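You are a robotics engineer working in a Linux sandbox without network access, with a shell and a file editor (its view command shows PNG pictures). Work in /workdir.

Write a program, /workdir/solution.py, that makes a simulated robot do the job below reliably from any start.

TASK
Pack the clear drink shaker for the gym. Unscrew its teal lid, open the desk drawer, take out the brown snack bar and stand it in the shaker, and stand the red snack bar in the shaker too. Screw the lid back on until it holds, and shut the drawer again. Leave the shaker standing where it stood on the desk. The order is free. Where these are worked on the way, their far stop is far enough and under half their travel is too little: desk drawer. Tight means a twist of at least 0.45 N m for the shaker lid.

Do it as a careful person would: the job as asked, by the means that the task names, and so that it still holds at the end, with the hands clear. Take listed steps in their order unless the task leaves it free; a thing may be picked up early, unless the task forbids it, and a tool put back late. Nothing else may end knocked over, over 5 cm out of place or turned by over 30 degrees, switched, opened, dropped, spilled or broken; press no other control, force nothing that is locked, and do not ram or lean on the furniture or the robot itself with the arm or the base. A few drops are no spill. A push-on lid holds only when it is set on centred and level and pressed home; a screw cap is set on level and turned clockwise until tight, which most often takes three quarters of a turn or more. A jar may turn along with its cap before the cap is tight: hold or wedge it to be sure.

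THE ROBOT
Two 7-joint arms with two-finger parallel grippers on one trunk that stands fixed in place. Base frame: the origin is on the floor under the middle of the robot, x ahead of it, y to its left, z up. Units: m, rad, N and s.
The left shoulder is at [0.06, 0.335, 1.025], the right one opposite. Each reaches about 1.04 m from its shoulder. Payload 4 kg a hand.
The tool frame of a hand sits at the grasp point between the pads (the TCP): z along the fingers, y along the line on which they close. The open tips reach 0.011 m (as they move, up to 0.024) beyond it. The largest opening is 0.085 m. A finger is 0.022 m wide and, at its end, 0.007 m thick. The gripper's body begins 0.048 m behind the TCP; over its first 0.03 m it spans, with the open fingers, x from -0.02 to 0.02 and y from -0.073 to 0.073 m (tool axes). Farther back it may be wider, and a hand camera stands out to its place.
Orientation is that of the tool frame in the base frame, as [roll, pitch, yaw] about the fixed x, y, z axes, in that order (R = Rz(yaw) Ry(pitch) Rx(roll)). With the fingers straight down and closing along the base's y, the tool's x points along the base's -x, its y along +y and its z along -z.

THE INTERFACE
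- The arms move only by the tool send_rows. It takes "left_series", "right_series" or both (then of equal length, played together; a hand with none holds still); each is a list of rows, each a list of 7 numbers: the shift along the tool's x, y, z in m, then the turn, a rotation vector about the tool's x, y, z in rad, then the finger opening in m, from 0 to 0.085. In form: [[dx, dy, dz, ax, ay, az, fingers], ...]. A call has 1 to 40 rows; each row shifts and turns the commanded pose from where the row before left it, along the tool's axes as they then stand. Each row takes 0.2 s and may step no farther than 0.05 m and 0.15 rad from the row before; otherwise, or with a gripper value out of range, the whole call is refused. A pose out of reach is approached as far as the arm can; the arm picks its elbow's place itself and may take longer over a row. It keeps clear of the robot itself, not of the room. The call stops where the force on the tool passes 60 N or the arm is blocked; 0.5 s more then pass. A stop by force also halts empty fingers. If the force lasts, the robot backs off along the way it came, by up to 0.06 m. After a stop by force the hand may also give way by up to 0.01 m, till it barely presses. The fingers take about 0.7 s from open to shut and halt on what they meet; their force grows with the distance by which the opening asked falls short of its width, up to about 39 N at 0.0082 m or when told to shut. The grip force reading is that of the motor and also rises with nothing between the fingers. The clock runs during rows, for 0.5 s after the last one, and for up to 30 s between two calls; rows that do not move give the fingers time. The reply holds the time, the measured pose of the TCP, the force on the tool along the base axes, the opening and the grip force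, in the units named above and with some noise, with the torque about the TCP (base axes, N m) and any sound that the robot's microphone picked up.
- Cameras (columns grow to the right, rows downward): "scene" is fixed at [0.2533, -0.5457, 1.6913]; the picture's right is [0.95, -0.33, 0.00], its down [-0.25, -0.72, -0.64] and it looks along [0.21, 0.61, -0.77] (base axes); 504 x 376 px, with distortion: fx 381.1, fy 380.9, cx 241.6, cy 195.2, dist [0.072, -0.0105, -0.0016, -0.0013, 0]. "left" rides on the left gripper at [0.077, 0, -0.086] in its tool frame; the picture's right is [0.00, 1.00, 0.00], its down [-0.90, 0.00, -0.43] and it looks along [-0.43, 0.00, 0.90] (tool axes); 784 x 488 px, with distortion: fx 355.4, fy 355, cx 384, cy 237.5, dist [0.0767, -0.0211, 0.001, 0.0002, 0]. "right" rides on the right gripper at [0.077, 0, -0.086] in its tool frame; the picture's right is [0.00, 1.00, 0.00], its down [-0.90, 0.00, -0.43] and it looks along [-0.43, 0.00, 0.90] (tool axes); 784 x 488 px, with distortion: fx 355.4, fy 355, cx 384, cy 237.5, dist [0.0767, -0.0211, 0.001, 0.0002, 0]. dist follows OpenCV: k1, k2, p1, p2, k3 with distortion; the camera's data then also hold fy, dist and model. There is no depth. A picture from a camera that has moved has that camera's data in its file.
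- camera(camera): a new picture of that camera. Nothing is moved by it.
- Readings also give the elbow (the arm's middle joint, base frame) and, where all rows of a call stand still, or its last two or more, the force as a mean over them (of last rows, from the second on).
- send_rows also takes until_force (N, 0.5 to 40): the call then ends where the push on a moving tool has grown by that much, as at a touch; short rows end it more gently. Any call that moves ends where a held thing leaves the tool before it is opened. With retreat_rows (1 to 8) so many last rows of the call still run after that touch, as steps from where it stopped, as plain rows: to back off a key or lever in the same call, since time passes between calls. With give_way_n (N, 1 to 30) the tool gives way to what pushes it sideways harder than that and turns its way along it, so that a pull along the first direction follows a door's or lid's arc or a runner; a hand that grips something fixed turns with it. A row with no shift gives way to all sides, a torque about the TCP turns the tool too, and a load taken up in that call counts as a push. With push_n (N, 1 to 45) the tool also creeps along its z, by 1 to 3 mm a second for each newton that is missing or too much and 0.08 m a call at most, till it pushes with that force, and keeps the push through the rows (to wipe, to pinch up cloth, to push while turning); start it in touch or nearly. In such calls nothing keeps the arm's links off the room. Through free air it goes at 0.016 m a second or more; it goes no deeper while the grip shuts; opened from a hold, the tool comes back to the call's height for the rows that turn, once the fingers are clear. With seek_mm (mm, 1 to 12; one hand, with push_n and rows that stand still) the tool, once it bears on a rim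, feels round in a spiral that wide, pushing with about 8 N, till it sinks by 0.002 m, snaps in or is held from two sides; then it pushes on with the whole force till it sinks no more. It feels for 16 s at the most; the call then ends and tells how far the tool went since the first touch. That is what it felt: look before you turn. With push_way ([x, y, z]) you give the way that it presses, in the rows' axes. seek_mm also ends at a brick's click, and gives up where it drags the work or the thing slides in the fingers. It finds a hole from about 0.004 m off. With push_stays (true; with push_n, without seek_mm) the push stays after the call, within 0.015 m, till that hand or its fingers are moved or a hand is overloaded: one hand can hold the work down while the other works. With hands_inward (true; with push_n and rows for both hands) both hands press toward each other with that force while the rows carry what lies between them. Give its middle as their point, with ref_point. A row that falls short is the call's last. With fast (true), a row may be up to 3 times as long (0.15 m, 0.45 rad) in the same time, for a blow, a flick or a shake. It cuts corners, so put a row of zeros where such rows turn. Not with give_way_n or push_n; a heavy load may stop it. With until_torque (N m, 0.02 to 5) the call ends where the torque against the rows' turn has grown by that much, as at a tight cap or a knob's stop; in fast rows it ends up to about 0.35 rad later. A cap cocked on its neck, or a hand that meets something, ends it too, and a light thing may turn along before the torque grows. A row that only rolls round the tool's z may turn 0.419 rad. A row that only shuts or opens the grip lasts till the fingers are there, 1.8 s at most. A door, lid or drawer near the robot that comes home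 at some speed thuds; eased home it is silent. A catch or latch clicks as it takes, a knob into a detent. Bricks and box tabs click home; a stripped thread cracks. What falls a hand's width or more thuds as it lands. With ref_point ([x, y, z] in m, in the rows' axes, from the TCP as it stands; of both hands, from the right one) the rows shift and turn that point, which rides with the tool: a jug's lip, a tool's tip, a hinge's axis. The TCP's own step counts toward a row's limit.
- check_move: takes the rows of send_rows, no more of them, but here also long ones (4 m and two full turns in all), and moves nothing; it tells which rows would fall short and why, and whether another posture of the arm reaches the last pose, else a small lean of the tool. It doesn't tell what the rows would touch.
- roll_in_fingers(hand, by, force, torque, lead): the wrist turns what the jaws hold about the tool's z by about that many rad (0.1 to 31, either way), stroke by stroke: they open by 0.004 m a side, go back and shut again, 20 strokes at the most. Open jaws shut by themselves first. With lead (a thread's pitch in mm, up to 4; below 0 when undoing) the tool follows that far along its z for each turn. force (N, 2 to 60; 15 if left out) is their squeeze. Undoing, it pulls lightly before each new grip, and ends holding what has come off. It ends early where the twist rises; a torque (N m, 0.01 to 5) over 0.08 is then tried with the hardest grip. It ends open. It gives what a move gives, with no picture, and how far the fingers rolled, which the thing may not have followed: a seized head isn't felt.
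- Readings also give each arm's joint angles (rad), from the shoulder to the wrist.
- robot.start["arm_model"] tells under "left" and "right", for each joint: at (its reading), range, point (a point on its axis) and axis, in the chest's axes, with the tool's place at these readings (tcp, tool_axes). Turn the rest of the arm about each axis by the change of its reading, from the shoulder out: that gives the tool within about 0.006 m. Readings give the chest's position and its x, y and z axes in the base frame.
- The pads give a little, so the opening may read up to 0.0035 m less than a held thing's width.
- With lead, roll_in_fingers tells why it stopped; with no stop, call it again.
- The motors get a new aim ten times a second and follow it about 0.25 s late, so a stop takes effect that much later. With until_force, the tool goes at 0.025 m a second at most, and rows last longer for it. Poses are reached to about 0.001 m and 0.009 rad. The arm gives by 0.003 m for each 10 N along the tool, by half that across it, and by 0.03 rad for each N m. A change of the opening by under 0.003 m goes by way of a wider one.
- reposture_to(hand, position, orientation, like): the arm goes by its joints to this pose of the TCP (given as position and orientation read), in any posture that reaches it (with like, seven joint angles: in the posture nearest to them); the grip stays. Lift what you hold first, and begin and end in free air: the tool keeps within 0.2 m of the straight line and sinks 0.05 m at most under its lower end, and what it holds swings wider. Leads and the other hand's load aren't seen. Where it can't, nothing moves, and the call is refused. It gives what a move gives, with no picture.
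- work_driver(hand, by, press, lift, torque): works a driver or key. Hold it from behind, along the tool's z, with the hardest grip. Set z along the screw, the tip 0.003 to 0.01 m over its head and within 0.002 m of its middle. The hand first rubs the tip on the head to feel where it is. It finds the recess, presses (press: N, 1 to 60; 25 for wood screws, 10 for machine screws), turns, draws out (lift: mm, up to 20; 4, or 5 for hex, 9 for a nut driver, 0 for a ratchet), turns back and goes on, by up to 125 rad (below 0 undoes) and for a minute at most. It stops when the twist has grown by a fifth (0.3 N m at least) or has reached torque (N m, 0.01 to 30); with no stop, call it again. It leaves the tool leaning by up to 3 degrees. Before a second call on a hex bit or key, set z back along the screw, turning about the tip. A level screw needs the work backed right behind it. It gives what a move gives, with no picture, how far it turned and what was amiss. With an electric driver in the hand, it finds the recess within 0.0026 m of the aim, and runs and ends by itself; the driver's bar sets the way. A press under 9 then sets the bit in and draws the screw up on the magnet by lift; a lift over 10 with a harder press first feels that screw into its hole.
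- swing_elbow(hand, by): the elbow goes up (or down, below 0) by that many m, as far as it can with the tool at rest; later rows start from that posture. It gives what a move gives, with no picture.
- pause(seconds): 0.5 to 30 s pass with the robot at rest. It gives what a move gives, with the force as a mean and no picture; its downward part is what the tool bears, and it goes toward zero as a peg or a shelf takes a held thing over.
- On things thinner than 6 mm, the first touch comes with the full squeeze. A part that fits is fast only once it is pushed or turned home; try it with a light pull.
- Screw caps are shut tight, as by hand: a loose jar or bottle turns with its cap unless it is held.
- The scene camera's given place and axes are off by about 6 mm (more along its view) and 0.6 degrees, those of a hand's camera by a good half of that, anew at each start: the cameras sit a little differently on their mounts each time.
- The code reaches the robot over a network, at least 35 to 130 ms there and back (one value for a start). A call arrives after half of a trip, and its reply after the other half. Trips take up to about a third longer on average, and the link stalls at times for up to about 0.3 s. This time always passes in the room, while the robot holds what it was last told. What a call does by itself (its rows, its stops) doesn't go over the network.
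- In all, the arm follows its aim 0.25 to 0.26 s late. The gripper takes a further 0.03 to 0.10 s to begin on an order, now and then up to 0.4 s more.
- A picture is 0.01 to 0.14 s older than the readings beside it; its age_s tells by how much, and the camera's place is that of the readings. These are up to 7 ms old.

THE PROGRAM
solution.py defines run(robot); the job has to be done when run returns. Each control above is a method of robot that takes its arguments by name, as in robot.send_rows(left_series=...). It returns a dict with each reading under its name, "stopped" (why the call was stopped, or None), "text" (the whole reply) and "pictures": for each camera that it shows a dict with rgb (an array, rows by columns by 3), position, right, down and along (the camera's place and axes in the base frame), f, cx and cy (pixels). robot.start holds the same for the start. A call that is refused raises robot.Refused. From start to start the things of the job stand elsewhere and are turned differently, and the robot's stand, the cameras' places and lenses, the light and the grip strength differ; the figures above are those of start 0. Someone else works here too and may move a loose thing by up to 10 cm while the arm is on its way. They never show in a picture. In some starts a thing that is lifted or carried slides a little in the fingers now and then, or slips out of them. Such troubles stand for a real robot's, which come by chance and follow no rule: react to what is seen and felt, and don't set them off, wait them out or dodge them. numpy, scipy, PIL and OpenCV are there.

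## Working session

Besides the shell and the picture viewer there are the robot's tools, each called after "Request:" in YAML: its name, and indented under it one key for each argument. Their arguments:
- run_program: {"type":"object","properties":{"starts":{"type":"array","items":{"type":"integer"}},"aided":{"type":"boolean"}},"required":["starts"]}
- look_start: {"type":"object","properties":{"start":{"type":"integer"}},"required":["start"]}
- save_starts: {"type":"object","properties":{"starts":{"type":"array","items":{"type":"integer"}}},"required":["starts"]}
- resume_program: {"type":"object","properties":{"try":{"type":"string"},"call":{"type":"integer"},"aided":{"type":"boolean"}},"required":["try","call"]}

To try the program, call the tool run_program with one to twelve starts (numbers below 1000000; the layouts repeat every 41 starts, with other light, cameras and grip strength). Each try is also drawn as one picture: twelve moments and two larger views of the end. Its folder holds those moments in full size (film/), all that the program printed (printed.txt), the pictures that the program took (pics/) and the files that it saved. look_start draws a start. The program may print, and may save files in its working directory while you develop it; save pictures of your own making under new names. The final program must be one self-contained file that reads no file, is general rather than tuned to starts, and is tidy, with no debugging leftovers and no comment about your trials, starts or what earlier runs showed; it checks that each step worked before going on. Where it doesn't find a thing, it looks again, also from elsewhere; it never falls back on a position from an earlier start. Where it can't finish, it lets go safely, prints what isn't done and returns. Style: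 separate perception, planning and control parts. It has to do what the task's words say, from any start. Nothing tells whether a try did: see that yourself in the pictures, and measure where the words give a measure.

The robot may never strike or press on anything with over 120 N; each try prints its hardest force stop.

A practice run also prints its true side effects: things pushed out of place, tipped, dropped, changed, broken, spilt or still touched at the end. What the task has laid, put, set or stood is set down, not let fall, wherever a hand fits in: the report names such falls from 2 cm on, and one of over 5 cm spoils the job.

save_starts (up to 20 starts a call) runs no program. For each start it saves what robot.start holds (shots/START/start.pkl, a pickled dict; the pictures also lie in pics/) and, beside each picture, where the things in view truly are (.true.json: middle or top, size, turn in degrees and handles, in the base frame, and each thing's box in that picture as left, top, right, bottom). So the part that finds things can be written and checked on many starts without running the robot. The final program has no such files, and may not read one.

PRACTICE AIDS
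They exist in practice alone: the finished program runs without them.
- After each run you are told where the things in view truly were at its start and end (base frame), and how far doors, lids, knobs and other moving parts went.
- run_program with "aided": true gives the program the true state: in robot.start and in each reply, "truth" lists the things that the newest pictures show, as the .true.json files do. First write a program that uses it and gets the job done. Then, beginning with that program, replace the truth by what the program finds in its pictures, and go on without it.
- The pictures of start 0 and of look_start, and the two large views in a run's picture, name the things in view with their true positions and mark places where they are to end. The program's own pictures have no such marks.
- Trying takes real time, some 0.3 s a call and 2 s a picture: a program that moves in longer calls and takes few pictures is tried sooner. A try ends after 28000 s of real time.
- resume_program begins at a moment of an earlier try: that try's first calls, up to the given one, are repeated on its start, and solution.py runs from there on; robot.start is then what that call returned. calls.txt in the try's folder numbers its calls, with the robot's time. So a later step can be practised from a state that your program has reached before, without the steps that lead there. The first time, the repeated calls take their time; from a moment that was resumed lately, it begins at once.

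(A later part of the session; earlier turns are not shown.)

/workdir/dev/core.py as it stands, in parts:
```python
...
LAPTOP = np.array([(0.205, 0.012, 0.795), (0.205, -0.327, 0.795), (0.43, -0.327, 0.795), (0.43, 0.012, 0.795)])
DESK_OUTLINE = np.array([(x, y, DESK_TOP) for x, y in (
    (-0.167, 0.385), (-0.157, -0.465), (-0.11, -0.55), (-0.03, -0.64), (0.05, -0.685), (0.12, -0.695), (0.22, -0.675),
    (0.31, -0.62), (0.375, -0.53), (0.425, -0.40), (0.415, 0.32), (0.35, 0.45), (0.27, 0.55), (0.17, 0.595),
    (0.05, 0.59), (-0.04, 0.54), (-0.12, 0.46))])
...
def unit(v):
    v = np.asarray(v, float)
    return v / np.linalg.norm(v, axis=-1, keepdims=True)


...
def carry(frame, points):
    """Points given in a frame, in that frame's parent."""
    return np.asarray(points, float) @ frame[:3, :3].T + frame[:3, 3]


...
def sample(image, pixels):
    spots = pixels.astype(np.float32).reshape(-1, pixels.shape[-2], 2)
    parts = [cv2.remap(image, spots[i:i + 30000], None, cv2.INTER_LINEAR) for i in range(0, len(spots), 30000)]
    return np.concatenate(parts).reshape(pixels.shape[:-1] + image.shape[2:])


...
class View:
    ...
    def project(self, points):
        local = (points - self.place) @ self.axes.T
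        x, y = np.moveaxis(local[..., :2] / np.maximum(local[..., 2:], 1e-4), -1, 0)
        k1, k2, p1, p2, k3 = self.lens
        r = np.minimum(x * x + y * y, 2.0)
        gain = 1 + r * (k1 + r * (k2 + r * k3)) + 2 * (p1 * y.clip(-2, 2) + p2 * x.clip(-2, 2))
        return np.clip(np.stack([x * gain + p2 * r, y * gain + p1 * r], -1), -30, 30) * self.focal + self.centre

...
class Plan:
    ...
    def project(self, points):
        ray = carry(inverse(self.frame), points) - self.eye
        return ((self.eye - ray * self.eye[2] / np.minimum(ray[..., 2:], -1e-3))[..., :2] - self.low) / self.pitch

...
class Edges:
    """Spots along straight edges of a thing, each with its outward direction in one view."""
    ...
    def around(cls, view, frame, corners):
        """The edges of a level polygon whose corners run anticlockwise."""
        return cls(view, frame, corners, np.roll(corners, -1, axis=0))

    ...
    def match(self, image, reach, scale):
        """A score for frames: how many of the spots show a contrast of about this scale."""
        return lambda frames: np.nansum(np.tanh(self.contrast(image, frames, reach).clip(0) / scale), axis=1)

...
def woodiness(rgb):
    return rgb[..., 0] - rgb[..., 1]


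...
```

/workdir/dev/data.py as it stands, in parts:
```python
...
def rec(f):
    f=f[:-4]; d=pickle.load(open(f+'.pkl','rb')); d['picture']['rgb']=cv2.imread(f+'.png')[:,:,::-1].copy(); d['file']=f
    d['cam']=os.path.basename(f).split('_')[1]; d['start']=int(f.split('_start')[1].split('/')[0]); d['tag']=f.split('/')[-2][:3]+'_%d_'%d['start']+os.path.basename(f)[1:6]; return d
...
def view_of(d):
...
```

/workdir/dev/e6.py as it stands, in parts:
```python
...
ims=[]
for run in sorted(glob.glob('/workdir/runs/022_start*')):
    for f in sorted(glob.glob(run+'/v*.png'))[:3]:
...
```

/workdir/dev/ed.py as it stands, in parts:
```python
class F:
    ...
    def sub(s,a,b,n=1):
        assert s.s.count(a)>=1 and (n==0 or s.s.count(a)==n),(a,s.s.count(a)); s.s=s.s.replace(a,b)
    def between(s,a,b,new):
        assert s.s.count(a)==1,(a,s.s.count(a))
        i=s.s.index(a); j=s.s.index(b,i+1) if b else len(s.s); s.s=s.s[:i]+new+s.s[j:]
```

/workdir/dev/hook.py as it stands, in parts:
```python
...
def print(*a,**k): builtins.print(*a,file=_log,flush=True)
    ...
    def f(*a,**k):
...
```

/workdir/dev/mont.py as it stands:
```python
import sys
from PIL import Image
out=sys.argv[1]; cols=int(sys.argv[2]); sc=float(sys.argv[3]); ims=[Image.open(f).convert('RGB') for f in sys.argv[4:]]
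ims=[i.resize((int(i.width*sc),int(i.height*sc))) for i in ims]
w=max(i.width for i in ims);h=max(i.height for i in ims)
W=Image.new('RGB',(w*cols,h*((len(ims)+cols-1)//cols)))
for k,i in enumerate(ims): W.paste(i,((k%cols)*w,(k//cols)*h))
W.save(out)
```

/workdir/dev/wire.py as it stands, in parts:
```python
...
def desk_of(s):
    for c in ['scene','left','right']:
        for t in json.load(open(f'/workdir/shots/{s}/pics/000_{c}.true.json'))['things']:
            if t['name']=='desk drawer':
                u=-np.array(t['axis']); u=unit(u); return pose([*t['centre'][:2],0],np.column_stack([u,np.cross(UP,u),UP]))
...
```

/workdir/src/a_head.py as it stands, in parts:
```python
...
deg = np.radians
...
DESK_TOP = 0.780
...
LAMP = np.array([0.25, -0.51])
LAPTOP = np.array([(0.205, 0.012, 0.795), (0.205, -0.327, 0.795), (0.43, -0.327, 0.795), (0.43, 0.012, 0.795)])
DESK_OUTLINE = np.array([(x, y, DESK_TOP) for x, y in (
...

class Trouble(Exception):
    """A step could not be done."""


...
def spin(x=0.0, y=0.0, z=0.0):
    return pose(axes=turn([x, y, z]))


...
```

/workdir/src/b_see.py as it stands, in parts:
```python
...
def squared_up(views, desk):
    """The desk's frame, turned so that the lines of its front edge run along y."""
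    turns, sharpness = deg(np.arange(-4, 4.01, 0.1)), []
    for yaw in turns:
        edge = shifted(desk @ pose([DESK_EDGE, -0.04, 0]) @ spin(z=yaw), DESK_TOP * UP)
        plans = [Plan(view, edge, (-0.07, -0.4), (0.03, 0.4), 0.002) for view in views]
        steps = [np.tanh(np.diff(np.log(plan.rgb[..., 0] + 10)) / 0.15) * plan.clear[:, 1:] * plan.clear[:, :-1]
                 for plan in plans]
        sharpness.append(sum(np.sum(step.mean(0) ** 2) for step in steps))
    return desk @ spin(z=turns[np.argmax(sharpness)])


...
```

```bash
cd /workdir && sed -n 330,781p src/e_job.py
```

```text
                self.locate_shaker()
        raise Trouble("the shaker could not be gripped")

    def grip_shaker(self, arm, grip):
        """Slide the fingers round the shaker, close them and lift; where that fails, back out."""
        start = arm.command
        arm.feel(grip, step=0.005, until_force=4)
        seen, _ = shaker_in_fingers(arm.view(), self.shaker, held=False)
        if seen is not None:
            self.note_shaker(pose([*seen[:2, 3], DESK_TOP]))
        offset = carry(inverse(arm.tool), carry(self.shaker, SHAKER_WAIST * UP))
        if seen is not None and 0.003 < abs(offset[2]) < 0.02:
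            arm.feel(backed(arm.command, -offset[2]), step=0.005, until_force=4)
            offset = carry(inverse(arm.tool), carry(self.shaker, SHAKER_WAIST * UP))
        if abs(offset[2]) > 0.007 or not 0.074 < arm.fingers(0) < 0.083:
            arm.fingers(WIDE)
            arm.glide(start, step=0.008)
            return False
        self.shaker, self.taken = shifted(self.shaker, -offset[1] * arm.tool[:3, 1]), heading(arm.tool[:3, 2])
        self.home = self.shaker if self.home is None else self.home
        arm.hold("shaker", self.shaker, shaker_balls())
        arm.glide(*lifted(arm.command), step=0.008)
        return True

    def present(self, holder, tips, routes, prices, extra):
        """Carry the shaker to where the other hand can work on it; gives that hand's route, and brings it there."""
        poses = work_poses(holder.side, tips)
        legs = np.array([[holder.tool, work @ spin(z=-holder.side * tip), work]
                         for work, tip in zip(poses, itertools.cycle(tips))])
        costs, ends = holder.planner.follow(legs, np.tile(holder.joints, (len(legs), 1)), holder.extra(),
                                            holder.other.balls())
        costs += [3 * over_desk(self.room.desk, work[:3, 3]) for work in poses]
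        shakers = np.array(poses) @ holder.held
        number, route, posture = best_meeting(holder, costs, ends, lambda k: routes(shakers[k]), prices, extra)
        holder.glide(*legs[number, 1:], angle=0.07)
        holder.other.travel(posture)
        self.watch_shaker(holder)
        return holder.tool @ holder.held @ inverse(shakers[number]) @ route

    def return_shaker(self, arm):
        """Set the shaker down where it stood; where the arm cannot get there, where it was last taken from."""
        upright = pose(arm.command[:3, 3], aim(heading(arm.command[:3, 2]), deg(87)))
        arm.glide(upright, angle=0.07)
        self.watch_shaker(arm)
        ahead = heading(inverse(arm.held)[:3, 2])
        downs = [place @ spin(z=self.taken + slant - ahead) @ inverse(arm.held)
                 for place in (self.home, self.shaker) for slant in deg([0, 12, -12, 24, -24])]
        down = next((down for down in downs if arm.can_follow(*lifted(down)[::-1], margin=0.0)), downs[5])
        arm.glide(*lifted(down)[::-1], angle=0.07)
        for _ in range(3):
            touched = arm.feel(shifted(down, -0.025 * UP), step=0.004, until_force=4)
            frame = arm.tool @ arm.held
            if touched and frame[2, 3] < DESK_TOP + 0.004:
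                break
            self.watch_shaker(arm)
        if not touched:
            raise Trouble("the shaker found no ground")
        arm.release()
        self.note_shaker(pose([*frame[:2, 3], DESK_TOP]))
        arm.glide(backed(arm.command, 0.06), step=0.008)
        self.withdraw(arm, 0.05 * UP - 0.08 * arm.command[:3, 2], 0.05 * UP)

    # ---------------------------------------------------------------- lid

    @staticmethod
    def twisting_routes(shaker):
        """Ways to come down on the lid and turn it a stroke clockwise."""
        lid = shaker @ pose([0, 0, LID_TOP - LID_HEIGHT])
        grips = [lid_grip(lid, azimuth) for azimuth in deg(np.arange(0, 360, 60))]
        return [[backed(grip, 0.06), grip, grip @ spin(z=STROKE / 2), grip @ spin(z=STROKE)] for grip in grips]

    def grip_lid(self, arm, grip):
        arm.feel(grip, until_force=6)
        if not 0.071 < arm.fingers(0) < 0.08:
            arm.fingers(WIDE)
            arm.glide(backed(arm.command, 0.05))
            raise Trouble("the fingers missed the lid")

    def unscrew(self, arm, route):
        """Turn the lid anticlockwise, stroke by stroke, till it lifts; it is left on the neck, the hand open."""
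        above, end, middle, start = route
        arm.glide(above, backed(middle, 0.06), backed(start, 0.06), angle=0.14)
        for stroke in range(5):
            self.grip_lid(arm, start)
            rise = 0.0016 * (stroke + 1) if stroke < 2 else 0.003
            arm.glide(backed(middle, rise - 0.0008), backed(end, rise), angle=0.14)
            free = stroke > 0 and not arm.feel(backed(arm.command, 0.012), step=0.003, until_force=6)
            if free:
                arm.feel(backed(arm.command, -0.016), step=0.003, until_force=3)
            arm.fingers(WIDE)
            if free:
                return
            start = backed(route[3], rise)
            arm.glide(backed(middle, rise), start, angle=0.14)
        raise Trouble("the lid does not come off")

    def free_spots(self, depths=(-0.098, -0.02)):
        """Free places on the desk, and their prices."""
        spots = carry(self.room.desk, [(x, y, DESK_TOP) for x in depths for y in np.arange(-0.42, 0.34, 0.06)])
        crowd = [self.shaker[:3, 3]] + [balls[:, :3].mean(0) for balls in self.room.things.values()
                                        if balls[0, 2] > DESK_TOP]
        lanes = np.array([point + share * unit((arm.chain.shoulder - point) * [1, 1, 0])
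                          for point in crowd for arm in self.arms for share in (0.06, 0.12, 0.18)])
        near, lane = (np.linalg.norm((spots[:, None] - points)[..., :2], axis=2).min(1) for points in (np.array(crowd), lanes))
        prices = 12 * np.clip(0.22 - near, 0, None) + 12 * np.clip(0.14 - lane, 0, None)
        return spots[near > 0.125], prices[near > 0.125]

    def lift_lid(self, arm, lid):
        """Lift the loose lid off the neck, with the fingers as slanted as the reach to the desk will need."""
        spots, prices = self.free_spots()
        outward = heading(carry(inverse(lid), arm.chain.shoulder)) + np.pi
        options = []
        for tilt, roll in itertools.product(deg([0, 30, 48, 62]), (0, np.pi)):
            downs = [lid_grip(pose(spot), heading(spot - arm.chain.shoulder), tilt, roll) for spot in spots]
            laying = arm.planner.rank([[shifted(down, 0.05 * UP), down] for down in downs], prices, arm.joints,
                                      finger_balls(WIDE), margin=0.002)[0].min()
            grips = [lid_grip(lid, outward + slant, tilt, roll) for slant in deg([0, 35, -35, 70, -70])]
            routes = [[backed(grip, 0.06), grip, shifted(grip, 0.04 * lid[:3, 2])] for grip in grips]
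            cost, first, _ = arm.planner.rank(routes, np.zeros(len(routes)), arm.joints, finger_balls(WIDE),
                                              arm.other.balls(bare=True), margin=0.002)
            options.append((laying + cost.min() + 0.5 * tilt, routes[cost.argmin()], first[cost.argmin()]))
        cost, (before, grip, raised), posture = min(options, key=lambda option: option[0])
        if not np.isfinite(cost):
            raise Trouble("there is no place for the lid")
        arm.travel(posture)
        arm.glide(before)
        self.grip_lid(arm, grip)
        arm.hold("lid", lid, lid_balls())
        if arm.feel(raised, step=0.004, until_force=8):
            arm.release()
            arm.glide(backed(arm.command, 0.06))
            raise Trouble("the lid is still caught on the neck")
        self.capped = False

    def uncap(self):
        if not self.capped:
            return
        holder = self.take_shaker(self.arms)
        worker = holder.other
        worker.spread()
        route = self.present(holder, (0.0,), self.twisting_routes, np.zeros(6), finger_balls(WIDE))
        self.unscrew(worker, route)
        worker.glide(backed(worker.command, 0.06))
        self.lift_lid(worker, holder.tool @ holder.held @ pose([0, 0, LID_TOP - LID_HEIGHT + 0.003]))
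        self.let_go()

    def take_lid(self):
        """Lift the lid off the desk with an arm whose partner reaches the shaker."""
        if self.lid is None:
            self.locate_lid()
        for _ in range(5):
            arms = [arm for arm in self.arms if self.shaker_plan([arm.other])]
            ways = list(itertools.product(deg(np.arange(-90, 136, 15)), deg([0, 30, 48, 62]), (0, np.pi)))
            grips = [lid_grip(self.lid, *way) for way in ways]
            routes = [[backed(grip, 0.07), grip, shifted(grip, 0.04 * UP)] for grip in grips]
            choice = arms and best_route(arms, routes, [tilt for _, tilt, _ in ways], WIDE, ("lid",), 0.002)
            if not choice:
                raise Trouble("no hand reaches the lid")
            arm, number, posture = choice
            self.park(arm.other)
            arm.spread()
            arm.travel(posture)
            seen, shift = self.close_in(arm, self.lid, routes[number][:2], ignore=("lid",),
                                        find=lambda views, near: find_lid(views, self.room.desk, near))
            if seen is None:
                self.locate_lid()
                continue
            self.note_lid(seen)
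            if shift is not None:
                self.grip_lid(arm, shift @ grips[number])
                self.lid, offset = None, carry(inverse(arm.tool), seen[:3, 3])
                arm.hold("lid", shifted(seen, -offset[1] * arm.tool[:3, 1]), lid_balls())
                arm.glide(shifted(arm.command, 0.04 * UP), step=0.008)
                return arm
        raise Trouble("the lid could not be gripped")

    def seat_lid(self, arm, above, seated):
        """Lower the lid on to the neck, feeling for it where the lid bears on the rim."""
        down = unit(seated[:3, 3] - above[:3, 3])
        arm.glide(above)
        arm.feel(shifted(seated, 0.01 * down), step=0.003, until_force=4)
        if (seated[:3, 3] - arm.tool[:3, 3]) @ down > 0.005:
            way = (arm.tool[:3, :3].T @ down).tolist()
            arm.send([[0.0] * 7] * 2, push_n=8, seek_mm=6, push_way=way)
            arm.command = arm.tool
        return (seated[:3, 3] - arm.tool[:3, 3]) @ down < 0.005

    def screw_tight(self, arm, route):
        """Turn the lid clockwise, stroke by stroke, till the twist says it is tight."""
        def twist():
            return -arm.read("wrist_torque") @ arm.tool[:3, 2]

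        _, start, middle, end = route
        for _ in range(6):
            self.grip_lid(arm, start)
            stopped = arm.feel(middle, end @ spin(z=-0.3), step=0.02, angle=0.14, push_n=5, until_torque=0.35)
            for _ in range(14 if stopped else 0):
                if twist() > TIGHT:
                    break
                arm.feel(arm.command @ spin(z=0.03), angle=0.015)
            tight = twist() > TIGHT
            arm.fingers(WIDE)
            if tight:
                arm.glide(backed(arm.command, 0.06))
                return
            arm.glide(middle, start, angle=0.14)
        arm.glide(backed(arm.command, 0.06))
        raise Trouble("the lid does not get tight")

    def put_lid_on(self):
        """Seat the lid on the neck; gives the arm that then holds the shaker."""
        worker = self.take_lid()
        self.park(worker)
        holder = self.take_shaker([worker.other])

        def routes(shaker):
            grips = [shaker @ pose([0, 0, LID_TOP - LID_HEIGHT + 0.003]) @ spin(z=angle) @ inverse(worker.held)
                     for angle in deg(np.arange(0, 360, 45))]
            return [[shifted(grip, 0.04 * shaker[:3, 2]), grip, backed(grip, 0.06)] for grip in grips]

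        route = self.present(holder, (0.0,), routes, np.zeros(8), finger_balls(WIDE))
        if not self.seat_lid(worker, *route[:2]):
            worker.glide(route[0])
            raise Trouble("the lid does not find the neck")
        worker.release()
        self.capped = True
        worker.glide(backed(worker.command, 0.06))
        self.park(worker)
        return holder

    def cap(self):
        holder = self.take_shaker(self.arms) if self.capped else self.put_lid_on()
        worker = holder.other
        worker.spread()
        route = self.present(holder, (0.0,), self.twisting_routes, np.zeros(6), finger_balls(WIDE))
        worker.glide(route[0])
        self.screw_tight(worker, route)
        self.park(worker)
        self.return_shaker(holder)

    # ---------------------------------------------------------------- bars

    def take_bar(self, name):
        """Lift a bar by a grip across its width."""
        self.locate_bar(name)
        for _ in range(7):
            bar = self.bars[name]
            in_drawer = bar[2, 3] < DRAWER_RIM
            surface = DRAWER_FLOOR if in_drawer else DESK_TOP
            self.park(*self.arms)
            for skews, opening in (((0,), 0.058), ((18, -18, 34, -34), 0.08)):
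                grips = bar_grips(bar, surface, skews)
                routes = [[backed(grip, 0.13 if in_drawer else 0.08), backed(grip, 0.06), grip] for _, grip, _ in grips]
                choice = best_route(self.arms, routes, [price for *_, price in grips], opening, (name,), 0.003)
                if choice:
                    break
            else:
                self.drag_bar(name, surface)
                self.locate_bar(name)
                continue
            arm, number, posture = choice
            arm.fingers(opening)
            arm.travel(posture)
            seen, shift = self.close_in(arm, grips[number][0], routes[number][1:], ignore=(name,),
                                        find=lambda views, near: find_bar(views, self.room, name, surface, near, True))
            if shift is not None:
                self.note_bar(name, seen)
                blocked = arm.feel(shift @ routes[number][-1], until_force=6)
                if not blocked and BAR_THICK - 0.004 < arm.fingers(0) < BAR_WIDTH + 0.003:
                    self.lift_bar(arm, name, seen, in_drawer)
                    return arm
                arm.fingers(opening)
                seen = None
            arm.glide(backed(arm.command, 0.06))
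            if seen is None:
                self.locate_bar(name)
            else:
                self.note_bar(name, seen)
        raise Trouble(f"the {name} could not be gripped")

    def lift_bar(self, arm, name, bar, in_drawer):
        """Note how the closing fingers have centred and turned the bar, and lift it clear."""
        across = arm.tool[:3, 1] * np.sign(arm.tool[:3, 1] @ bar[:3, 1])
        pads = carry(arm.tool, [0, 0, 0.014])
        along = np.cross(across, UP)
        middle = pads + ((bar[:3, 3] - pads) @ bar[:3, 0]) * along
        frame = pose([*middle[:2], bar[2, 3]], np.column_stack([along, across, np.cross(along, across)]))
        if arm.width < (BAR_THICK + BAR_WIDTH) / 2:
            frame = shifted(frame @ spin(x=np.pi / 2), (BAR_WIDTH - BAR_THICK) / 2 * UP)
        arm.hold(name, frame, bar_balls())
        arm.glide(shifted(backed(arm.command, 0.02), 0.006 * UP), step=0.008)
        outward, back = -self.room.desk[:3, 0], -arm.command[:3, 2]
        for _ in range(8):
            if placed(arm.tool, arm.load)[:, 2].min() > DESK_TOP + 0.05:
                break
            self.withdraw(arm, 0.04 * UP, 0.04 * back, 0.03 * outward, 0.02 * UP + 0.02 * outward, 0.015 * UP)

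    def drag_bar(self, name, surface):
        """Draw a bar that no grip reaches toward the robot, under the shut fingertips."""
        routes, prices = drag_routes(self.bars[name], surface, -self.room.desk[:3, 0])
        choice = best_route(self.arms, routes, prices, 0.0, (name,), -0.002)
        if choice is None:
            raise Trouble(f"no hand reaches the {name}")
        arm, number, posture = choice
        before, above, touch, end, after = routes[number]
        arm.fingers(0)
        arm.travel(posture)
        arm.glide(before, backed(above, 0.03))
        if not arm.feel(above, until_force=4):
            arm.feel(shifted(touch, -0.008 * UP), step=0.003, until_force=3)
            arm.feel(shifted(arm.command, end[:3, 3] - touch[:3, 3]), step=0.004, push_n=5,
                     push_way=(arm.command[:3, :3].T @ -UP).tolist())
            arm.glide(shifted(arm.command, 0.006 * UP))
        arm.glide(backed(arm.command, 0.05))
        self.withdraw(arm, -0.05 * arm.command[:3, 2])

    def hand_over(self, giver):
        """The other hand takes the bar end-on by the thin fin at its free end."""
        taker, name = giver.other, giver.thing
        take = inverse(fin_grip(BAR_FIN))[:3, :3]
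        bars = [pose([x, y, 0.95], aim(-taker.side * azimuth, tilt, roll) @ take)
                for x, y, azimuth, tilt, roll in itertools.product(
                    (0.6, 0.76), (0.0,), deg([20, 45, 70, 95]), deg([45, 70, 90]), deg(np.arange(0, 360, 45)))]
        held = giver.held if giver.width > 0.012 else giver.held @ spin(z=np.pi)
        prices = [3 * over_desk(self.room.desk, bar[:3, 3]) for bar in bars]
        costs, postures, _ = giver.planner.rank([[bar @ inverse(held), backed(bar @ inverse(held), 0.06)] for bar in bars],
                                                prices, giver.joints, giver.extra(), taker.balls())

        def routes(k):
            grips = [bars[k] @ fin_grip(0.032) @ spin(z=flip) for flip in (0, np.pi)]
            return [[backed(grip, 0.075), grip] for grip in grips]

        number, route, posture = best_meeting(giver, costs, postures, routes, np.zeros(2), finger_balls(0.06))
        giver.travel(postures[number])
        taker.fingers(0.06)
        taker.travel(posture)
        bar = giver.tool @ held
        shift = bar @ inverse(bars[number])
        taker.glide(shift @ route[0])
        taker.feel(shift @ route[1], until_force=6)
        thick = False
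        for _ in range(9):
            width = taker.fingers(0)
            if thick and 0.0015 < width < 0.006:
                break
            thick = thick or width >= 0.006
            taker.fingers(0.035)
            taker.feel(backed(taker.command, 0.005 if width >= 0.006 else -0.008), until_force=6)
        else:
            taker.glide(shift @ route[0])
            raise Trouble(f"the {taker.hand} hand did not get hold of the {name}")
        taker.hold(name, taker.tool @ inverse(fin_grip(BAR_FIN)), bar_balls())
        giver.release(0.06)
        giver.glide(backed(giver.command, 0.06), step=0.01)
        return taker

    def pack(self, name):
        """Stand a bar in the shaker."""
        if name in self.packed:
            return
        if self.capped:
            raise Trouble("the shaker is shut")
        worker = self.hand_over(self.take_bar(name))
        if worker is self.tipper or not self.shaker_plan([worker.other]):
            self.park(worker.other)
            worker = self.hand_over(worker)
        self.park(worker.other, worker)
        holder = self.take_shaker([worker.other])
        height = 0.011 if self.packed else -0.006
        route = self.present(holder, (TIP,), lambda shaker: [slide_in(shaker, height, flip) for flip in (1, -1)],
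                             np.zeros(2), finger_balls(0))
        worker.glide(route[0])
        if not worker.feel(route[1], until_force=6):
            worker.feel(route[2], until_force=12)
        if np.linalg.norm(worker.tool[:3, 3] - route[-1][:3, 3]) > 0.02:
            worker.glide(route[0], step=0.01)
            raise Trouble(f"the {name} does not go into the shaker")
        worker.release(0.011)
        self.packed.append(name)
        worker.glide(backed(worker.command, 0.08), step=0.008)
        self.tipper = holder
        self.park(worker)
        self.return_shaker(holder)

    # ---------------------------------------------------------------- the whole

    def put_down(self, arm):
        """Lay the lid or a bar on a free place of the desk."""
        name = arm.thing
        leans = [(0.0, 0.0)] if name == "lid" else itertools.product((0.0, 0.45, -0.45), (0.0, np.pi))
        frames, prices = [], []
        spots = zip(*self.free_spots((-0.098, -0.02) if name == "lid" else (-0.05, 0.0)))
        for (spot, price), (pitch, flip), slant in itertools.product(spots, leans, deg([0, 40, -40])):
            height = 0.0 if name == "lid" else max(BAR_THICK, BAR_LENGTH * abs(np.sin(pitch))) / 2
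            lying = spin(y=pitch) @ spin(x=flip)
            yaw = heading(spot - arm.chain.shoulder) - heading((lying @ inverse(arm.held))[:3, 2]) + slant
            frames.append(pose(spot + height * UP) @ spin(z=yaw) @ lying)
            prices.append(price + 4 * abs(pitch))
        routes = [[shifted(down, 0.05 * UP), down, backed(down, 0.05)] for down in np.array(frames) @ inverse(arm.held)]
        choice = best_route([arm], routes, prices, arm.width, margin=0.002)
        if choice is None:
            raise Trouble(f"there is no place to lay the {name}")
        _, number, posture = choice
        arm.travel(posture)
        arm.feel(shifted(routes[number][1], -0.01 * UP), step=0.004, until_force=3)
        place = (arm.tool @ arm.held)[:2, 3]
        arm.release(min(WIDE, arm.width + 0.02))
        if name == "lid":
            self.note_lid(pose([*place, DESK_TOP]))
        else:
            self.note_bar(name, frames[number])
        arm.glide(backed(arm.command, 0.05), step=0.01)

    def let_go(self):
        """Put down whatever is held, and park the arms."""
        for arm in self.arms:
            if arm.thing is None and arm.opening == 0 and arm.width > 0.0015:
                arm.fingers(min(WIDE, arm.width + 0.02))
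                self.withdraw(arm, -0.05 * arm.command[:3, 2])
        for arm in self.arms:
            if arm.thing == "shaker":
                self.park(arm.other)
                self.return_shaker(arm)
        for arm in self.arms:
            if arm.thing is not None:
                self.park(arm.other)
                self.put_down(arm)
        self.park(*self.arms)

    def attempt(self, step, *arguments):
        for _ in range(5):
            try:
                step(*arguments)
                return True
            except Trouble as trouble:
                print(f"Trouble: {trouble}.")
            try:
                self.let_go()
            except Trouble as trouble:
                print(f"Trouble in letting go: {trouble}.")
        return False

    def run(self):
        steps = [("find the things", self.survey), ("open the drawer", self.open_drawer), ("unscrew the lid", self.uncap),
                 ("pack the red bar", self.pack, "red bar"), ("pack the brown bar", self.pack, "brown bar"),
                 ("screw the lid on", self.cap), ("shut the drawer", self.shut_drawer), ("clear the hands", self.let_go)]
        undone = [words for words, *step in steps if not self.attempt(*step)]
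        print("Not done: " + ", ".join(undone) + "." if undone else "All done.")


def run(robot):
    Job(robot).run()
```

```bash
cd /workdir && cat dev/hook.py && cat build && cat dev/sm && cat dev/ed.py && cat dev/tdesk.py
```

```text
import pickle, time, builtins, sys, traceback
_log=open('log.txt','a')
def print(*a,**k): builtins.print(*a,file=_log,flush=True)
np.set_printoptions(precision=4, suppress=True, linewidth=200)
LAST={'reply':{},'truth':None,'n':0,'t':time.process_time()}
TNAME={'red bar':'snack bar','brown bar':'snack bar','shaker':'drink shaker','lid':'shaker lid'}
def where(n=2):
    names=[f.name for f in traceback.extract_stack()[:-n] if hasattr(Job,f.name) and f.name not in('run','attempt','view','__init__','park')]
    return '/'.join(names[-2:])
def mm(v): return '('+' '.join('%.1f'%(1000*x) for x in np.ravel(v))+')'
_call=Arm.call
def call(self,name,**k):
    LAST['n']+=1; dt=time.process_time()-LAST['t']
    if dt>6: print('   cpu %.0f s'%dt,where())
    real=getattr(self.robot,name)
    class R:
        Refused=self.robot.Refused
    def spy(**kk):
        r=real(**kk); LAST['truth']=r.get('truth'); LAST['reply']=r; return r
    rb=self.robot; self.robot=R; setattr(R,name,spy)
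    try: r=_call(self,name,**k)
    except Trouble as t:
        if 'like' in k:
            q=self.joints+np.linspace(0,1,9)[:,None]*(np.array(k['like'])-self.joints); c,r=arm_balls(self.chain,q,np.empty((0,4))); tips=self.chain.frames(q)[0][:,:3,3]
            print('   !! from',self.hand,self.joints.round(2),'to',np.round(k['like'],2),'other %.3f'%(ball_distance(c,self.other.balls(bare=True))-r).min(),'room %.3f'%(self.room.distance(c)-r).min(),'z',tips[[0,4,8],2].round(2),'xy',tips[8,:2].round(2))
        print(LAST['n'],'!!',where(),t,'|',(LAST['reply'].get('stopped') or '')[:150]); raise
    finally: self.robot=rb; LAST['t']=time.process_time()
    h=self.hand; snd=[x for x in r['text'].split('\n') if x.lower().startswith(('sound','heard','micro'))]
    rows=k.get(h+'_series'); still=rows and not np.any(np.array(rows)[:,:6])
    F=np.linalg.norm(self.read('force'))
    if r['stopped'] or snd or F>12 or (still and rows[0][6]==0) or VERBOSE and name!='camera' or 'until_torque' in k:
        print(LAST['n'],h[0],where(),mm(self.tool[:3,3]),'F',self.read('force'),'Mz %.2f'%(self.read('wrist_torque')@self.tool[:3,2]),'w %.1f'%(1000*self.width),(r['stopped'] or '').replace('stopped in row','row').replace('the force on the tool','F').replace(' hand)',')').split(' changed by')[0][:70],*snd)
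    for a in (self,self.other):
        if a.thing and LAST['truth']:
            mid=(a.tool@a.held)@np.array([0,0,{'shaker':.084,'lid':.01}.get(a.thing,0),1])
            c=[t for t in LAST['truth'] if t['name']==TNAME[a.thing]]
            if c:
                t=min(c,key=lambda t:np.linalg.norm(t['centre']-mid[:3])); e=a.tool[:3,:3].T@(t['centre']-mid[:3]); key=(a.hand,a.thing,a.held.tobytes())
                if np.linalg.norm(e)<.08 and (key not in LAST or np.linalg.norm(LAST[key]-e)>.0025):
                    print(LAST['n'],'  ','SLID' if key in LAST else 'held',a.hand[0],a.thing,mm(e),'tilt',t['tilt'],where(),'F',a.read('force'),a.other.read('force')); LAST[key]=e
    seen=LAST.setdefault('seen',{}); busy={TNAME[a.thing] for a in (self,self.other) if a.thing}
    if 'drink shaker' in busy: busy|={'shaker lid','snack bar'}
    for t in LAST['truth'] or []:
        nm=t['name']
        if nm=='snack bar':
            if abs(t['centre'][2]-.79)>.008: continue
        elif nm not in('drink shaker','shaker lid') or nm=='shaker lid' and t['centre'][2]>.82: continue
        if nm in busy: seen.pop(nm,None); continue
        if nm in seen and np.linalg.norm(np.subtract(t['centre'],seen[nm][0]))>.004: print(LAST['n'],'   MOVED',nm,mm(np.subtract(t['centre'],seen[nm][0])),'since',seen[nm][1],h[0],name,where(),'hand at %.2f'%np.linalg.norm(self.tool[:3,3]-t['centre']))
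        seen[nm]=(t['centre'],LAST['n'])
    for nm in busy: seen.pop(nm,None)
    return r
Arm.call=call
_picture=Arm.picture
def picture(self,camera=None):
    p=_picture(self,camera); f='v%03d_%s_%s'%(LAST['n'],camera or self.hand,where().replace('/','-'))
    cv2.imwrite(f+'.png',p['rgb'][:,:,::-1])
    j=LAST['job']
    pickle.dump(dict(picture={k:v for k,v in p.items() if k!='rgb'},truth=LAST['truth'],tool=self.tool,width=self.width,other=self.other.balls(),own=self.balls(),thing=self.thing,held=self.held,
        other_tool=self.other.tool,other_thing=self.other.thing,other_held=self.other.held,desk=j.room.desk,pulled=j.room.pulled,capped=j.capped,packed=list(j.packed)),open(f+'.pkl','wb'))
    return p
Arm.picture=picture
_attempt=Job.attempt
def attempt(self,step,*a):
    LAST['job']=self
    pass; print('==',step.__name__,*a,'call',LAST['n'],'t',self.arms[0].readings['clock'])
    ok=_attempt(self,step,*a)
    if not ok and STOP: raise SystemExit
    return ok
Job.attempt=attempt
def tget(name,near):
    c=[t for t in LAST['truth'] or [] if t['name']==name]
    return min(c,key=lambda t:np.linalg.norm(np.subtract(t['centre'],near)),default=None)
def spied(fn,name,key,h):
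    def f(*a,**k):
        out=fn(*a,**k); F=out[0] if isinstance(out,tuple) else out; info=LOG.get(key)
        if key=='bar': info=sorted([o[0] for o in info])[::-1][:2]
        t=F is not None and name and tget(name,F[:3,3]); e=''
        if t:
            E=carry(F,[0,0,h])-t['centre']; e=mm(E)
            if key=='bar': e=mm(E@F[:3,:3])+' %.0f deg'%np.degrees(wrap(heading(F[:3,0])-deg(t['yaw']),np.pi))
            if np.linalg.norm(E)>(.006 if 'close_in' in where() or key=='held' else .025): e+=' ERR'
        print(LAST['n'],'  see',fn.__name__,where(),'None' if F is None else e or mm(F[:3,3]),np.round(info,2),out[1] if isinstance(out,tuple) else '')
        return out
    return f
find_shaker=spied(find_shaker,'drink shaker','shaker',.084); shaker_in_fingers=spied(shaker_in_fingers,'drink shaker','held',.084)
find_lid=spied(find_lid,'shaker lid','lid',.0085); find_bar=spied(find_bar,'snack bar','bar',0); find_desk=spied(find_desk,None,'desk',0)
VERBOSE=False; STOP=False
_run=run
def run(robot):
    try: _run(robot)
    except SystemExit: pass
    except Exception: print(traceback.format_exc())
#!/bin/bash
# build [stub] [extra files] : development build of solution.py
cd /workdir
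if [ "$1" = final ]; then cat src/a_head.py src/b_see.py src/c_plan.py src/d_ctrl.py src/e_job.py > solution.py; exit; fi
cat src/a_head.py $(ls src/b_see.py 2>/dev/null) src/c_plan.py src/d_ctrl.py src/e_job.py > dev/core.py
cat dev/core.py dev/hook.py $(for f in "$@"; do echo dev/$f.py; done) > solution.py
python -m py_compile solution.py
#!/bin/bash
# summary of the logs of one run number
for d in /workdir/runs/$1_start*; do echo "## $(basename $d)"; grep -E "^(Trouble|Not done|All done|Traceback|[A-Za-z]*Error|  File|DRAWER)|SLID|!!|cpu|sound|Sound|MOVED|ERR" $d/log.txt | cut -c1-${2:-190}; done
class F:
    def __init__(s,p): s.p='/workdir/'+p; s.s=open(s.p).read()
    def __enter__(s): return s
    def __exit__(s,e,*a):
        if e is None: open(s.p,'w').write(s.s)
    def sub(s,a,b,n=1):
        assert s.s.count(a)>=1 and (n==0 or s.s.count(a)==n),(a,s.s.count(a)); s.s=s.s.replace(a,b)
    def between(s,a,b,new):
        assert s.s.count(a)==1,(a,s.s.count(a))
        i=s.s.index(a); j=s.s.index(b,i+1) if b else len(s.s); s.s=s.s[:i]+new+s.s[j:]
from data import *
from wire import desk_of
for run in sorted(glob.glob('/workdir/runs/%s_start*'%sys.argv[1])):
    ds=[rec(f) for f in sorted(glob.glob(run+'/v*.png'))[:2 if run.split('/')[-1]>'023' else 3]]; vs=[view_of(d) for d in ds if d['cam']!='scene']; k=ds[0]['start']; t=time.time()
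    D=find_desk(vs); T=desk_of(k%41)
    if D is None: print(k,'none',LOG['desk']); continue
    E=inverse(T)@D; s=find_shaker(vs,D,True); ts=next(x for x in(truth(d,'drink shaker') for d in ds) if x)
    room=Room(); room.desk=D
    if s is not None: room.things['shaker']=placed(s,shaker_balls())
    b=find_bar(vs,room,'red bar',.78); tb=next(x for x in(truth(d,'snack bar') for d in ds) if x)
    print(k,'desk %.2f'%LOG['desk'],(E[:2,3]*1000).round(),np.degrees(heading(E[:3,0])).round(1),'| shaker',np.round(LOG['shaker'][:2],2),None if s is None else (1000*(s[:2,3]-ts['centre'][:2])).round(),
      '| bar',None if b is None else ((1000*(b[:2,3]-tb['centre'][:2])).round().tolist(),round(np.degrees(wrap(heading(b[:3,0])-deg(tb['yaw']),np.pi)))),[(round(float(o[0]),2),round(float(o[3]),2)) for o in LOG['bar']],'%.1fs'%(time.time()-t))
```

```bash
cd /workdir && ./build && cd dev && cat data.py wire.py | head -80; ls ../runs | tr '\n' ' ' | sed 's/_start/:/g'
```

```text
import sys,pickle,glob,json,time,os; sys.path.insert(0,'/workdir/dev')
from core import *
np.set_printoptions(precision=4, suppress=True, linewidth=200)
def rec(f):
    f=f[:-4]; d=pickle.load(open(f+'.pkl','rb')); d['picture']['rgb']=cv2.imread(f+'.png')[:,:,::-1].copy(); d['file']=f
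    d['cam']=os.path.basename(f).split('_')[1]; d['start']=int(f.split('_start')[1].split('/')[0]); d['tag']=f.split('/')[-2][:3]+'_%d_'%d['start']+os.path.basename(f)[1:6]; return d
def files(pat,runs='0[1-9]*'): return sorted(glob.glob(f'/workdir/runs/{runs}_start*/v*{pat}.png'))
def start_of(k): return pickle.load(open(f'/workdir/shots/{k}/start.pkl','rb'))
def tool_of(r,h): return pose(r[h+'_position'],Rotation.from_euler('xyz',r[h+'_orientation']).as_matrix())
def save(ims,cols,out='m'):
    h=max(i.shape[0] for i in ims); w=max(i.shape[1] for i in ims); W=np.zeros((h*((len(ims)+cols-1)//cols),w*cols,3),np.uint8)
    for k,i in enumerate(ims):
        i=np.clip(i,0,255).astype(np.uint8); W[k//cols*h:k//cols*h+i.shape[0],k%cols*w:k%cols*w+i.shape[1]]=i if i.ndim==3 else i[...,None]
    cv2.imwrite(f'/workdir/pics/{out}.png',W[:,:,::-1])
_eyes={}
def view_of(d):
    if d['cam']=='scene': return View(d['picture'])
    key=(d['start'],d['cam'])
    if key not in _eyes:
        cache=f'/workdir/dev/cache/{key[0]}_{key[1]}.pkl'; e=Eye()
        if os.path.exists(cache): e.correction,e.match=pickle.load(open(cache,'rb'))
        else:
            for f in sorted(glob.glob(os.path.dirname(d['file'])+f'/v*_{d["cam"]}_*.png'))[:3]:
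                x=rec(f); e.view(x['picture'],x['tool'],x['width'])
            os.makedirs('/workdir/dev/cache',exist_ok=True); pickle.dump((e.correction,e.match),open(cache,'wb'))
        e.calibrate=lambda *a:None; _eyes[key]=e
    return _eyes[key].view(d['picture'],d['tool'],d['width'])
def truth(d,name,pred=lambda t:True):
    return next((t for t in d['truth'] or [] if t['name']==name and pred(t)),None)
from base import *
def desk_of(s):
    for c in ['scene','left','right']:
        for t in json.load(open(f'/workdir/shots/{s}/pics/000_{c}.true.json'))['things']:
            if t['name']=='desk drawer':
                u=-np.array(t['axis']); u=unit(u); return pose([*t['centre'][:2],0],np.column_stack([u,np.cross(UP,u),UP]))
def draw(im,c,P,col,sc=1):
    P=np.array(P,float); P=np.vstack([np.linspace(a,b,8) for a,b in zip(P,np.roll(P,-1,0))])
    ok=(P-c.p)@c.R[2]>0.45*np.linalg.norm(P-c.p,axis=1); uv=(c.proj(P)+.5)*sc
    for i in range(len(P)-1):
        if ok[i] and ok[i+1]: cv2.line(im,tuple(uv[i].astype(int)),tuple(uv[i+1].astype(int)),col,1)
def circ(x,y,z,r): a=np.linspace(0,2*np.pi,20,endpoint=False); return np.c_[x+r*np.cos(a),y+r*np.sin(a),z+0*a]
def rect(x0,x1,y0,y1,z): return np.array([[x0,y0,z],[x1,y0,z],[x1,y1,z],[x0,y1,z]])
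def tf(T,P): return np.asarray(P)@T[:3,:3].T+T[:3,3]
if __name__=='__main__':
  ims=[]
  for s in [3,5,9,10,12,17]:
    c=shot(s,'scene'); D=desk_of(s); im=cv2.resize(c.rgb,None,fx=1.3,fy=1.3); G=(0,255,0);B=(0,255,255)
    for P in [rect(-.1,.12,-.45,.45,.74),circ(-.05,0,.74,.03),circ(-.05,0,1.1,.03),circ(0,0,0,.2),circ(0,0,.4,.07)]: draw(im,c,P,G,1.3)
    for P in [circ(.25,-.51,.78,.08),circ(.25,-.51,.92,.11),circ(.25,-.51,1.2,.2),circ(.25,-.51,1.45,.15),rect(-.155,.43,-.47,.38,.78),rect(-.15,-.15,-.3,.3,.70),rect(-.15,-.15,-.3,.3,.62)]: draw(im,c,tf(D,P),B,1.3)
    ims.append(im)
  cv2.imwrite('../pics/m.png',np.vstack([np.hstack(ims[:3]),np.hstack(ims[3:])])[:,:,::-1])
002:1 004:0 005:0 006:0 007:0 008:0 009:0 009:1 009:10 009:13 009:14 009:20 009:3 009:9 010:0 011:0 012:0 013:0 014:0 015:0 016:0 017:0 017:18 017:20 017:5 018:1 018:11 018:12 018:15 018:16 018:17 018:2 018:20 018:4 018:6 018:7 018:8 019:1 020:16 020:17 020:20 020:7 021:17 022:42 022:44 022:50 022:51 022:53 022:54 022:55 022:61 022:62 022:71 022:78 022:80 023:45 023:83 
```

```bash
cd /workdir/dev && cat > e10.py <<'EOF'
from data import *
from wire import desk_of
V=[]
for run in sorted(glob.glob('/workdir/runs/022_start*')+glob.glob('/workdir/runs/018_start*')+glob.glob('/workdir/runs/023_start*')):
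    ds=[rec(f) for f in sorted(glob.glob(run+'/v*.png'))[:2 if run.split('/')[-1]>'023' else 3]]
    for d in ds:
        if d['cam']!='scene': V.append((view_of(d),desk_of(d['start']%41)))
print(len(V))
def total(corners,sign):
    return sum(Edges.around(v,D,corners).match(sign*woodiness(v.rgb),2.0,50)(D[None])[0]/1 for v,D in V)
W=[(v,D,woodiness(v.rgb)) for v,D in V]
def edge_score(a,b,sign,n=24):
    tot=0
    for v,D,w in W:
        P=a+(b-a)*((np.arange(n)+.5)/n)[:,None]; px=v.project(carry(D,P)); t=unit(v.project(carry(D,P+0.01*(b-a)))-px+1e-9)[:,::-1]*[-1,1]
        i,o=(px-2*t)[None],(px+2*t)[None]
        s=(sample(w,i)-sample(w,o))*sign*(sample(v.clear,i)*sample(v.clear,o)>.99)
        tot+=np.tanh(s.clip(0)/50).sum()/n
    return tot*np.linalg.norm(b-a)**.5
for name,C,sign in (('desk',DESK_OUTLINE.copy(),1),('laptop',LAPTOP.copy(),-1)):
    n=len(C)
    for it in range(3):
        for k in range(n):
            t=unit(C[(k+1)%n]-C[k-1]); nrm=np.array([t[1],-t[0],0])
            ways=[nrm] if name=='desk' else [np.array([1.,0,0]),np.array([0,1.,0])]
            for w in ways:
                offs=np.arange(-.02,.0201,.002) if it==0 else np.arange(-.004,.0041,.001)
                sc=[edge_score(C[k-1],C[k]+o*w,sign)+edge_score(C[k]+o*w,C[(k+1)%n],sign) for o in offs]
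                C[k]+=offs[np.argmax(sc)]*w
    print(name,[tuple(np.round(c[:2],3).tolist()) for c in C]); print([round(edge_score(C[k],C[(k+1)%n],sign)/np.linalg.norm(C[k]-C[(k+1)%n])**.5/len(W),2) for k in range(n)])
EOF
time python e10.py
```

```text
52
desk [(-0.161, 0.385), (-0.146, -0.464), (-0.113, -0.552), (-0.039, -0.652), (0.05, -0.684), (0.12, -0.688), (0.22, -0.676), (0.314, -0.624), (0.38, -0.532), (0.411, -0.399), (0.407, 0.32), (0.359, 0.456), (0.278, 0.56), (0.171, 0.603), (0.047, 0.599), (-0.048, 0.55), (-0.12, 0.46)]
[np.float64(0.23), np.float64(0.18), np.float64(0.14), np.float64(0.16), np.float64(0.17), np.float64(0.19), np.float64(0.15), np.float64(0.16), np.float64(0.16), np.float64(0.07), np.float64(0.1), np.float64(0.09), np.float64(0.08), np.float64(0.08), np.float64(0.05), np.float64(0.11), np.float64(0.16)]
laptop [(0.186, 0.016), (0.204, -0.324), (0.416, -0.324), (0.416, 0.013)]
[np.float64(0.28), np.float64(0.33), np.float64(0.17), np.float64(0.16)]
real	1m3.335s
user	0m58.735s
sys	0m3.486s
```

```bash
cd /workdir/dev && cat > p1.py <<'EOF'
from ed import F
with F('src/a_head.py') as f:
    f.between('LAPTOP = ','class Trouble','''LAPTOP = np.array([(x, y, 0.795) for x, y in ((0.204, 0.013), (0.204, -0.324), (0.42, -0.324), (0.42, 0.013))])
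DESK_OUTLINE = np.array([(x, y, DESK_TOP) for x, y in (
    (-0.161, 0.385), (-0.147, -0.464), (-0.113, -0.552), (-0.039, -0.652), (0.05, -0.684), (0.12, -0.688),
    (0.22, -0.676), (0.314, -0.624), (0.38, -0.532), (0.411, -0.399), (0.407, 0.32), (0.359, 0.456), (0.278, 0.56),
    (0.171, 0.603), (0.047, 0.599), (-0.048, 0.55), (-0.12, 0.46))])
FRONT_SLANT = deg(0.9)


''')
with F('src/b_see.py') as f:
    f.sub('''turned so that the lines of its front edge run along y.''','''turned to fit the lines of its front edge, which is a little slanted.''')
    f.sub('spin(z=turns[np.argmax(sharpness)])','spin(z=turns[np.argmax(sharpness)] - FRONT_SLANT)')
EOF
python p1.py && cd .. && ./build && cd dev && for r in 018 022 023; do python tdesk.py $r | cut -d'|' -f1 | tr '\n' ';'; done
```

```text
1 none 0.33529964;11 desk 0.42 [-35. 720.] -111.6 ;12 none 0.2901969;15 none 0.28184494;16 none 0.39389554;17 none 0.28039658;2 none 0.2806978;20 desk 0.41 [-58. 136.] -117.5 ;4 none 0.3840036;6 none 0.28360456;7 none 0.30018324;8 none 0.26867288;42 desk 0.91 [2. 3.] -0.2 ;44 desk 0.96 [-5.  2.] 0.0 ;50 desk 0.90 [-2. -4.] 0.3 ;51 desk 0.96 [-3. -1.] -0.2 ;53 desk 0.97 [0. 8.] -0.1 ;54 desk 0.93 [ 1. -1.] 0.1 ;55 desk 0.89 [-1. -0.] 0.3 ;61 desk 0.73 [ 3. -0.] 0.2 ;62 desk 1.00 [ 4. -1.] -0.1 ;71 desk 1.06 [ 1. -7.] -0.1 ;78 desk 1.00 [-8.  1.] -0.0 ;80 desk 0.94 [-2. -1.] -0.1 ;45 desk 1.05 [-2.  1.] 0.0 ;83 desk 0.94 [-23.   7.] -0.1 ;
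```

```bash
cd /workdir && grep -n "FRONT_SLANT" src/*.py && ls runs/018_start1/v*.png | head -4 && ls runs/023_start83/v*.png | head -4 && cat dev/e9.py
```

```text
src/a_head.py:51:FRONT_SLANT = deg(0.9)
src/b_see.py:214:    return desk @ spin(z=turns[np.argmax(sharpness)] - FRONT_SLANT)
runs/018_start1/v005_scene_survey-overview.png
runs/018_start1/v006_left_survey-overview.png
runs/018_start1/v007_right_survey-overview.png
runs/018_start1/v008_scene_search_desk-overview.png
runs/023_start83/v009_left_survey-overview.png
runs/023_start83/v010_right_survey-overview.png
runs/023_start83/v011_left_desk_views-overview.png
runs/023_start83/v012_right_desk_views-overview.png
from data import *
from wire import desk_of
ims=[]
for run in sorted(glob.glob('/workdir/runs/%s*'%sys.argv[1])):
    ds=[rec(f) for f in sorted(glob.glob(run+'/v*.png'))[:2]]; vs=[view_of(d) for d in ds]; T=desk_of(ds[0]['start']%41); D=find_desk(vs)
    for v in vs:
        p=Plan(v,shifted(T,.78*UP),(-.3,-.8),(.55,.7),.0025); im=p.rgb.astype(np.uint8).copy()
        for X,col in ((T,(0,0,255)),(D,(0,255,0))):
            for c in (DESK_OUTLINE,LAPTOP): cv2.polylines(im,[p.project(carry(X,c)).round().astype(np.int32)],True,col,1)
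        ims.append(im)
save(ims,4,'m1')
```

```bash
cd /workdir/dev && sed -i 's/\[:2\]\]; vs=/[:3 if sys.argv[1]<"023" else 2] if "scene" not in f]; vs=/' e9.py && python e9.py 023_start83 && cp ../pics/m1.png ../pics/m2.png && python mont.py ../pics/m3.png 4 0.45 ../runs/018_start1/v00[67]*.png ../runs/023_start83/v009*.png ../runs/023_start83/v010*.png; ls ../pics/m*.png
```

```text
../pics/m.png
../pics/m1.png
../pics/m2.png
../pics/m3.png
```

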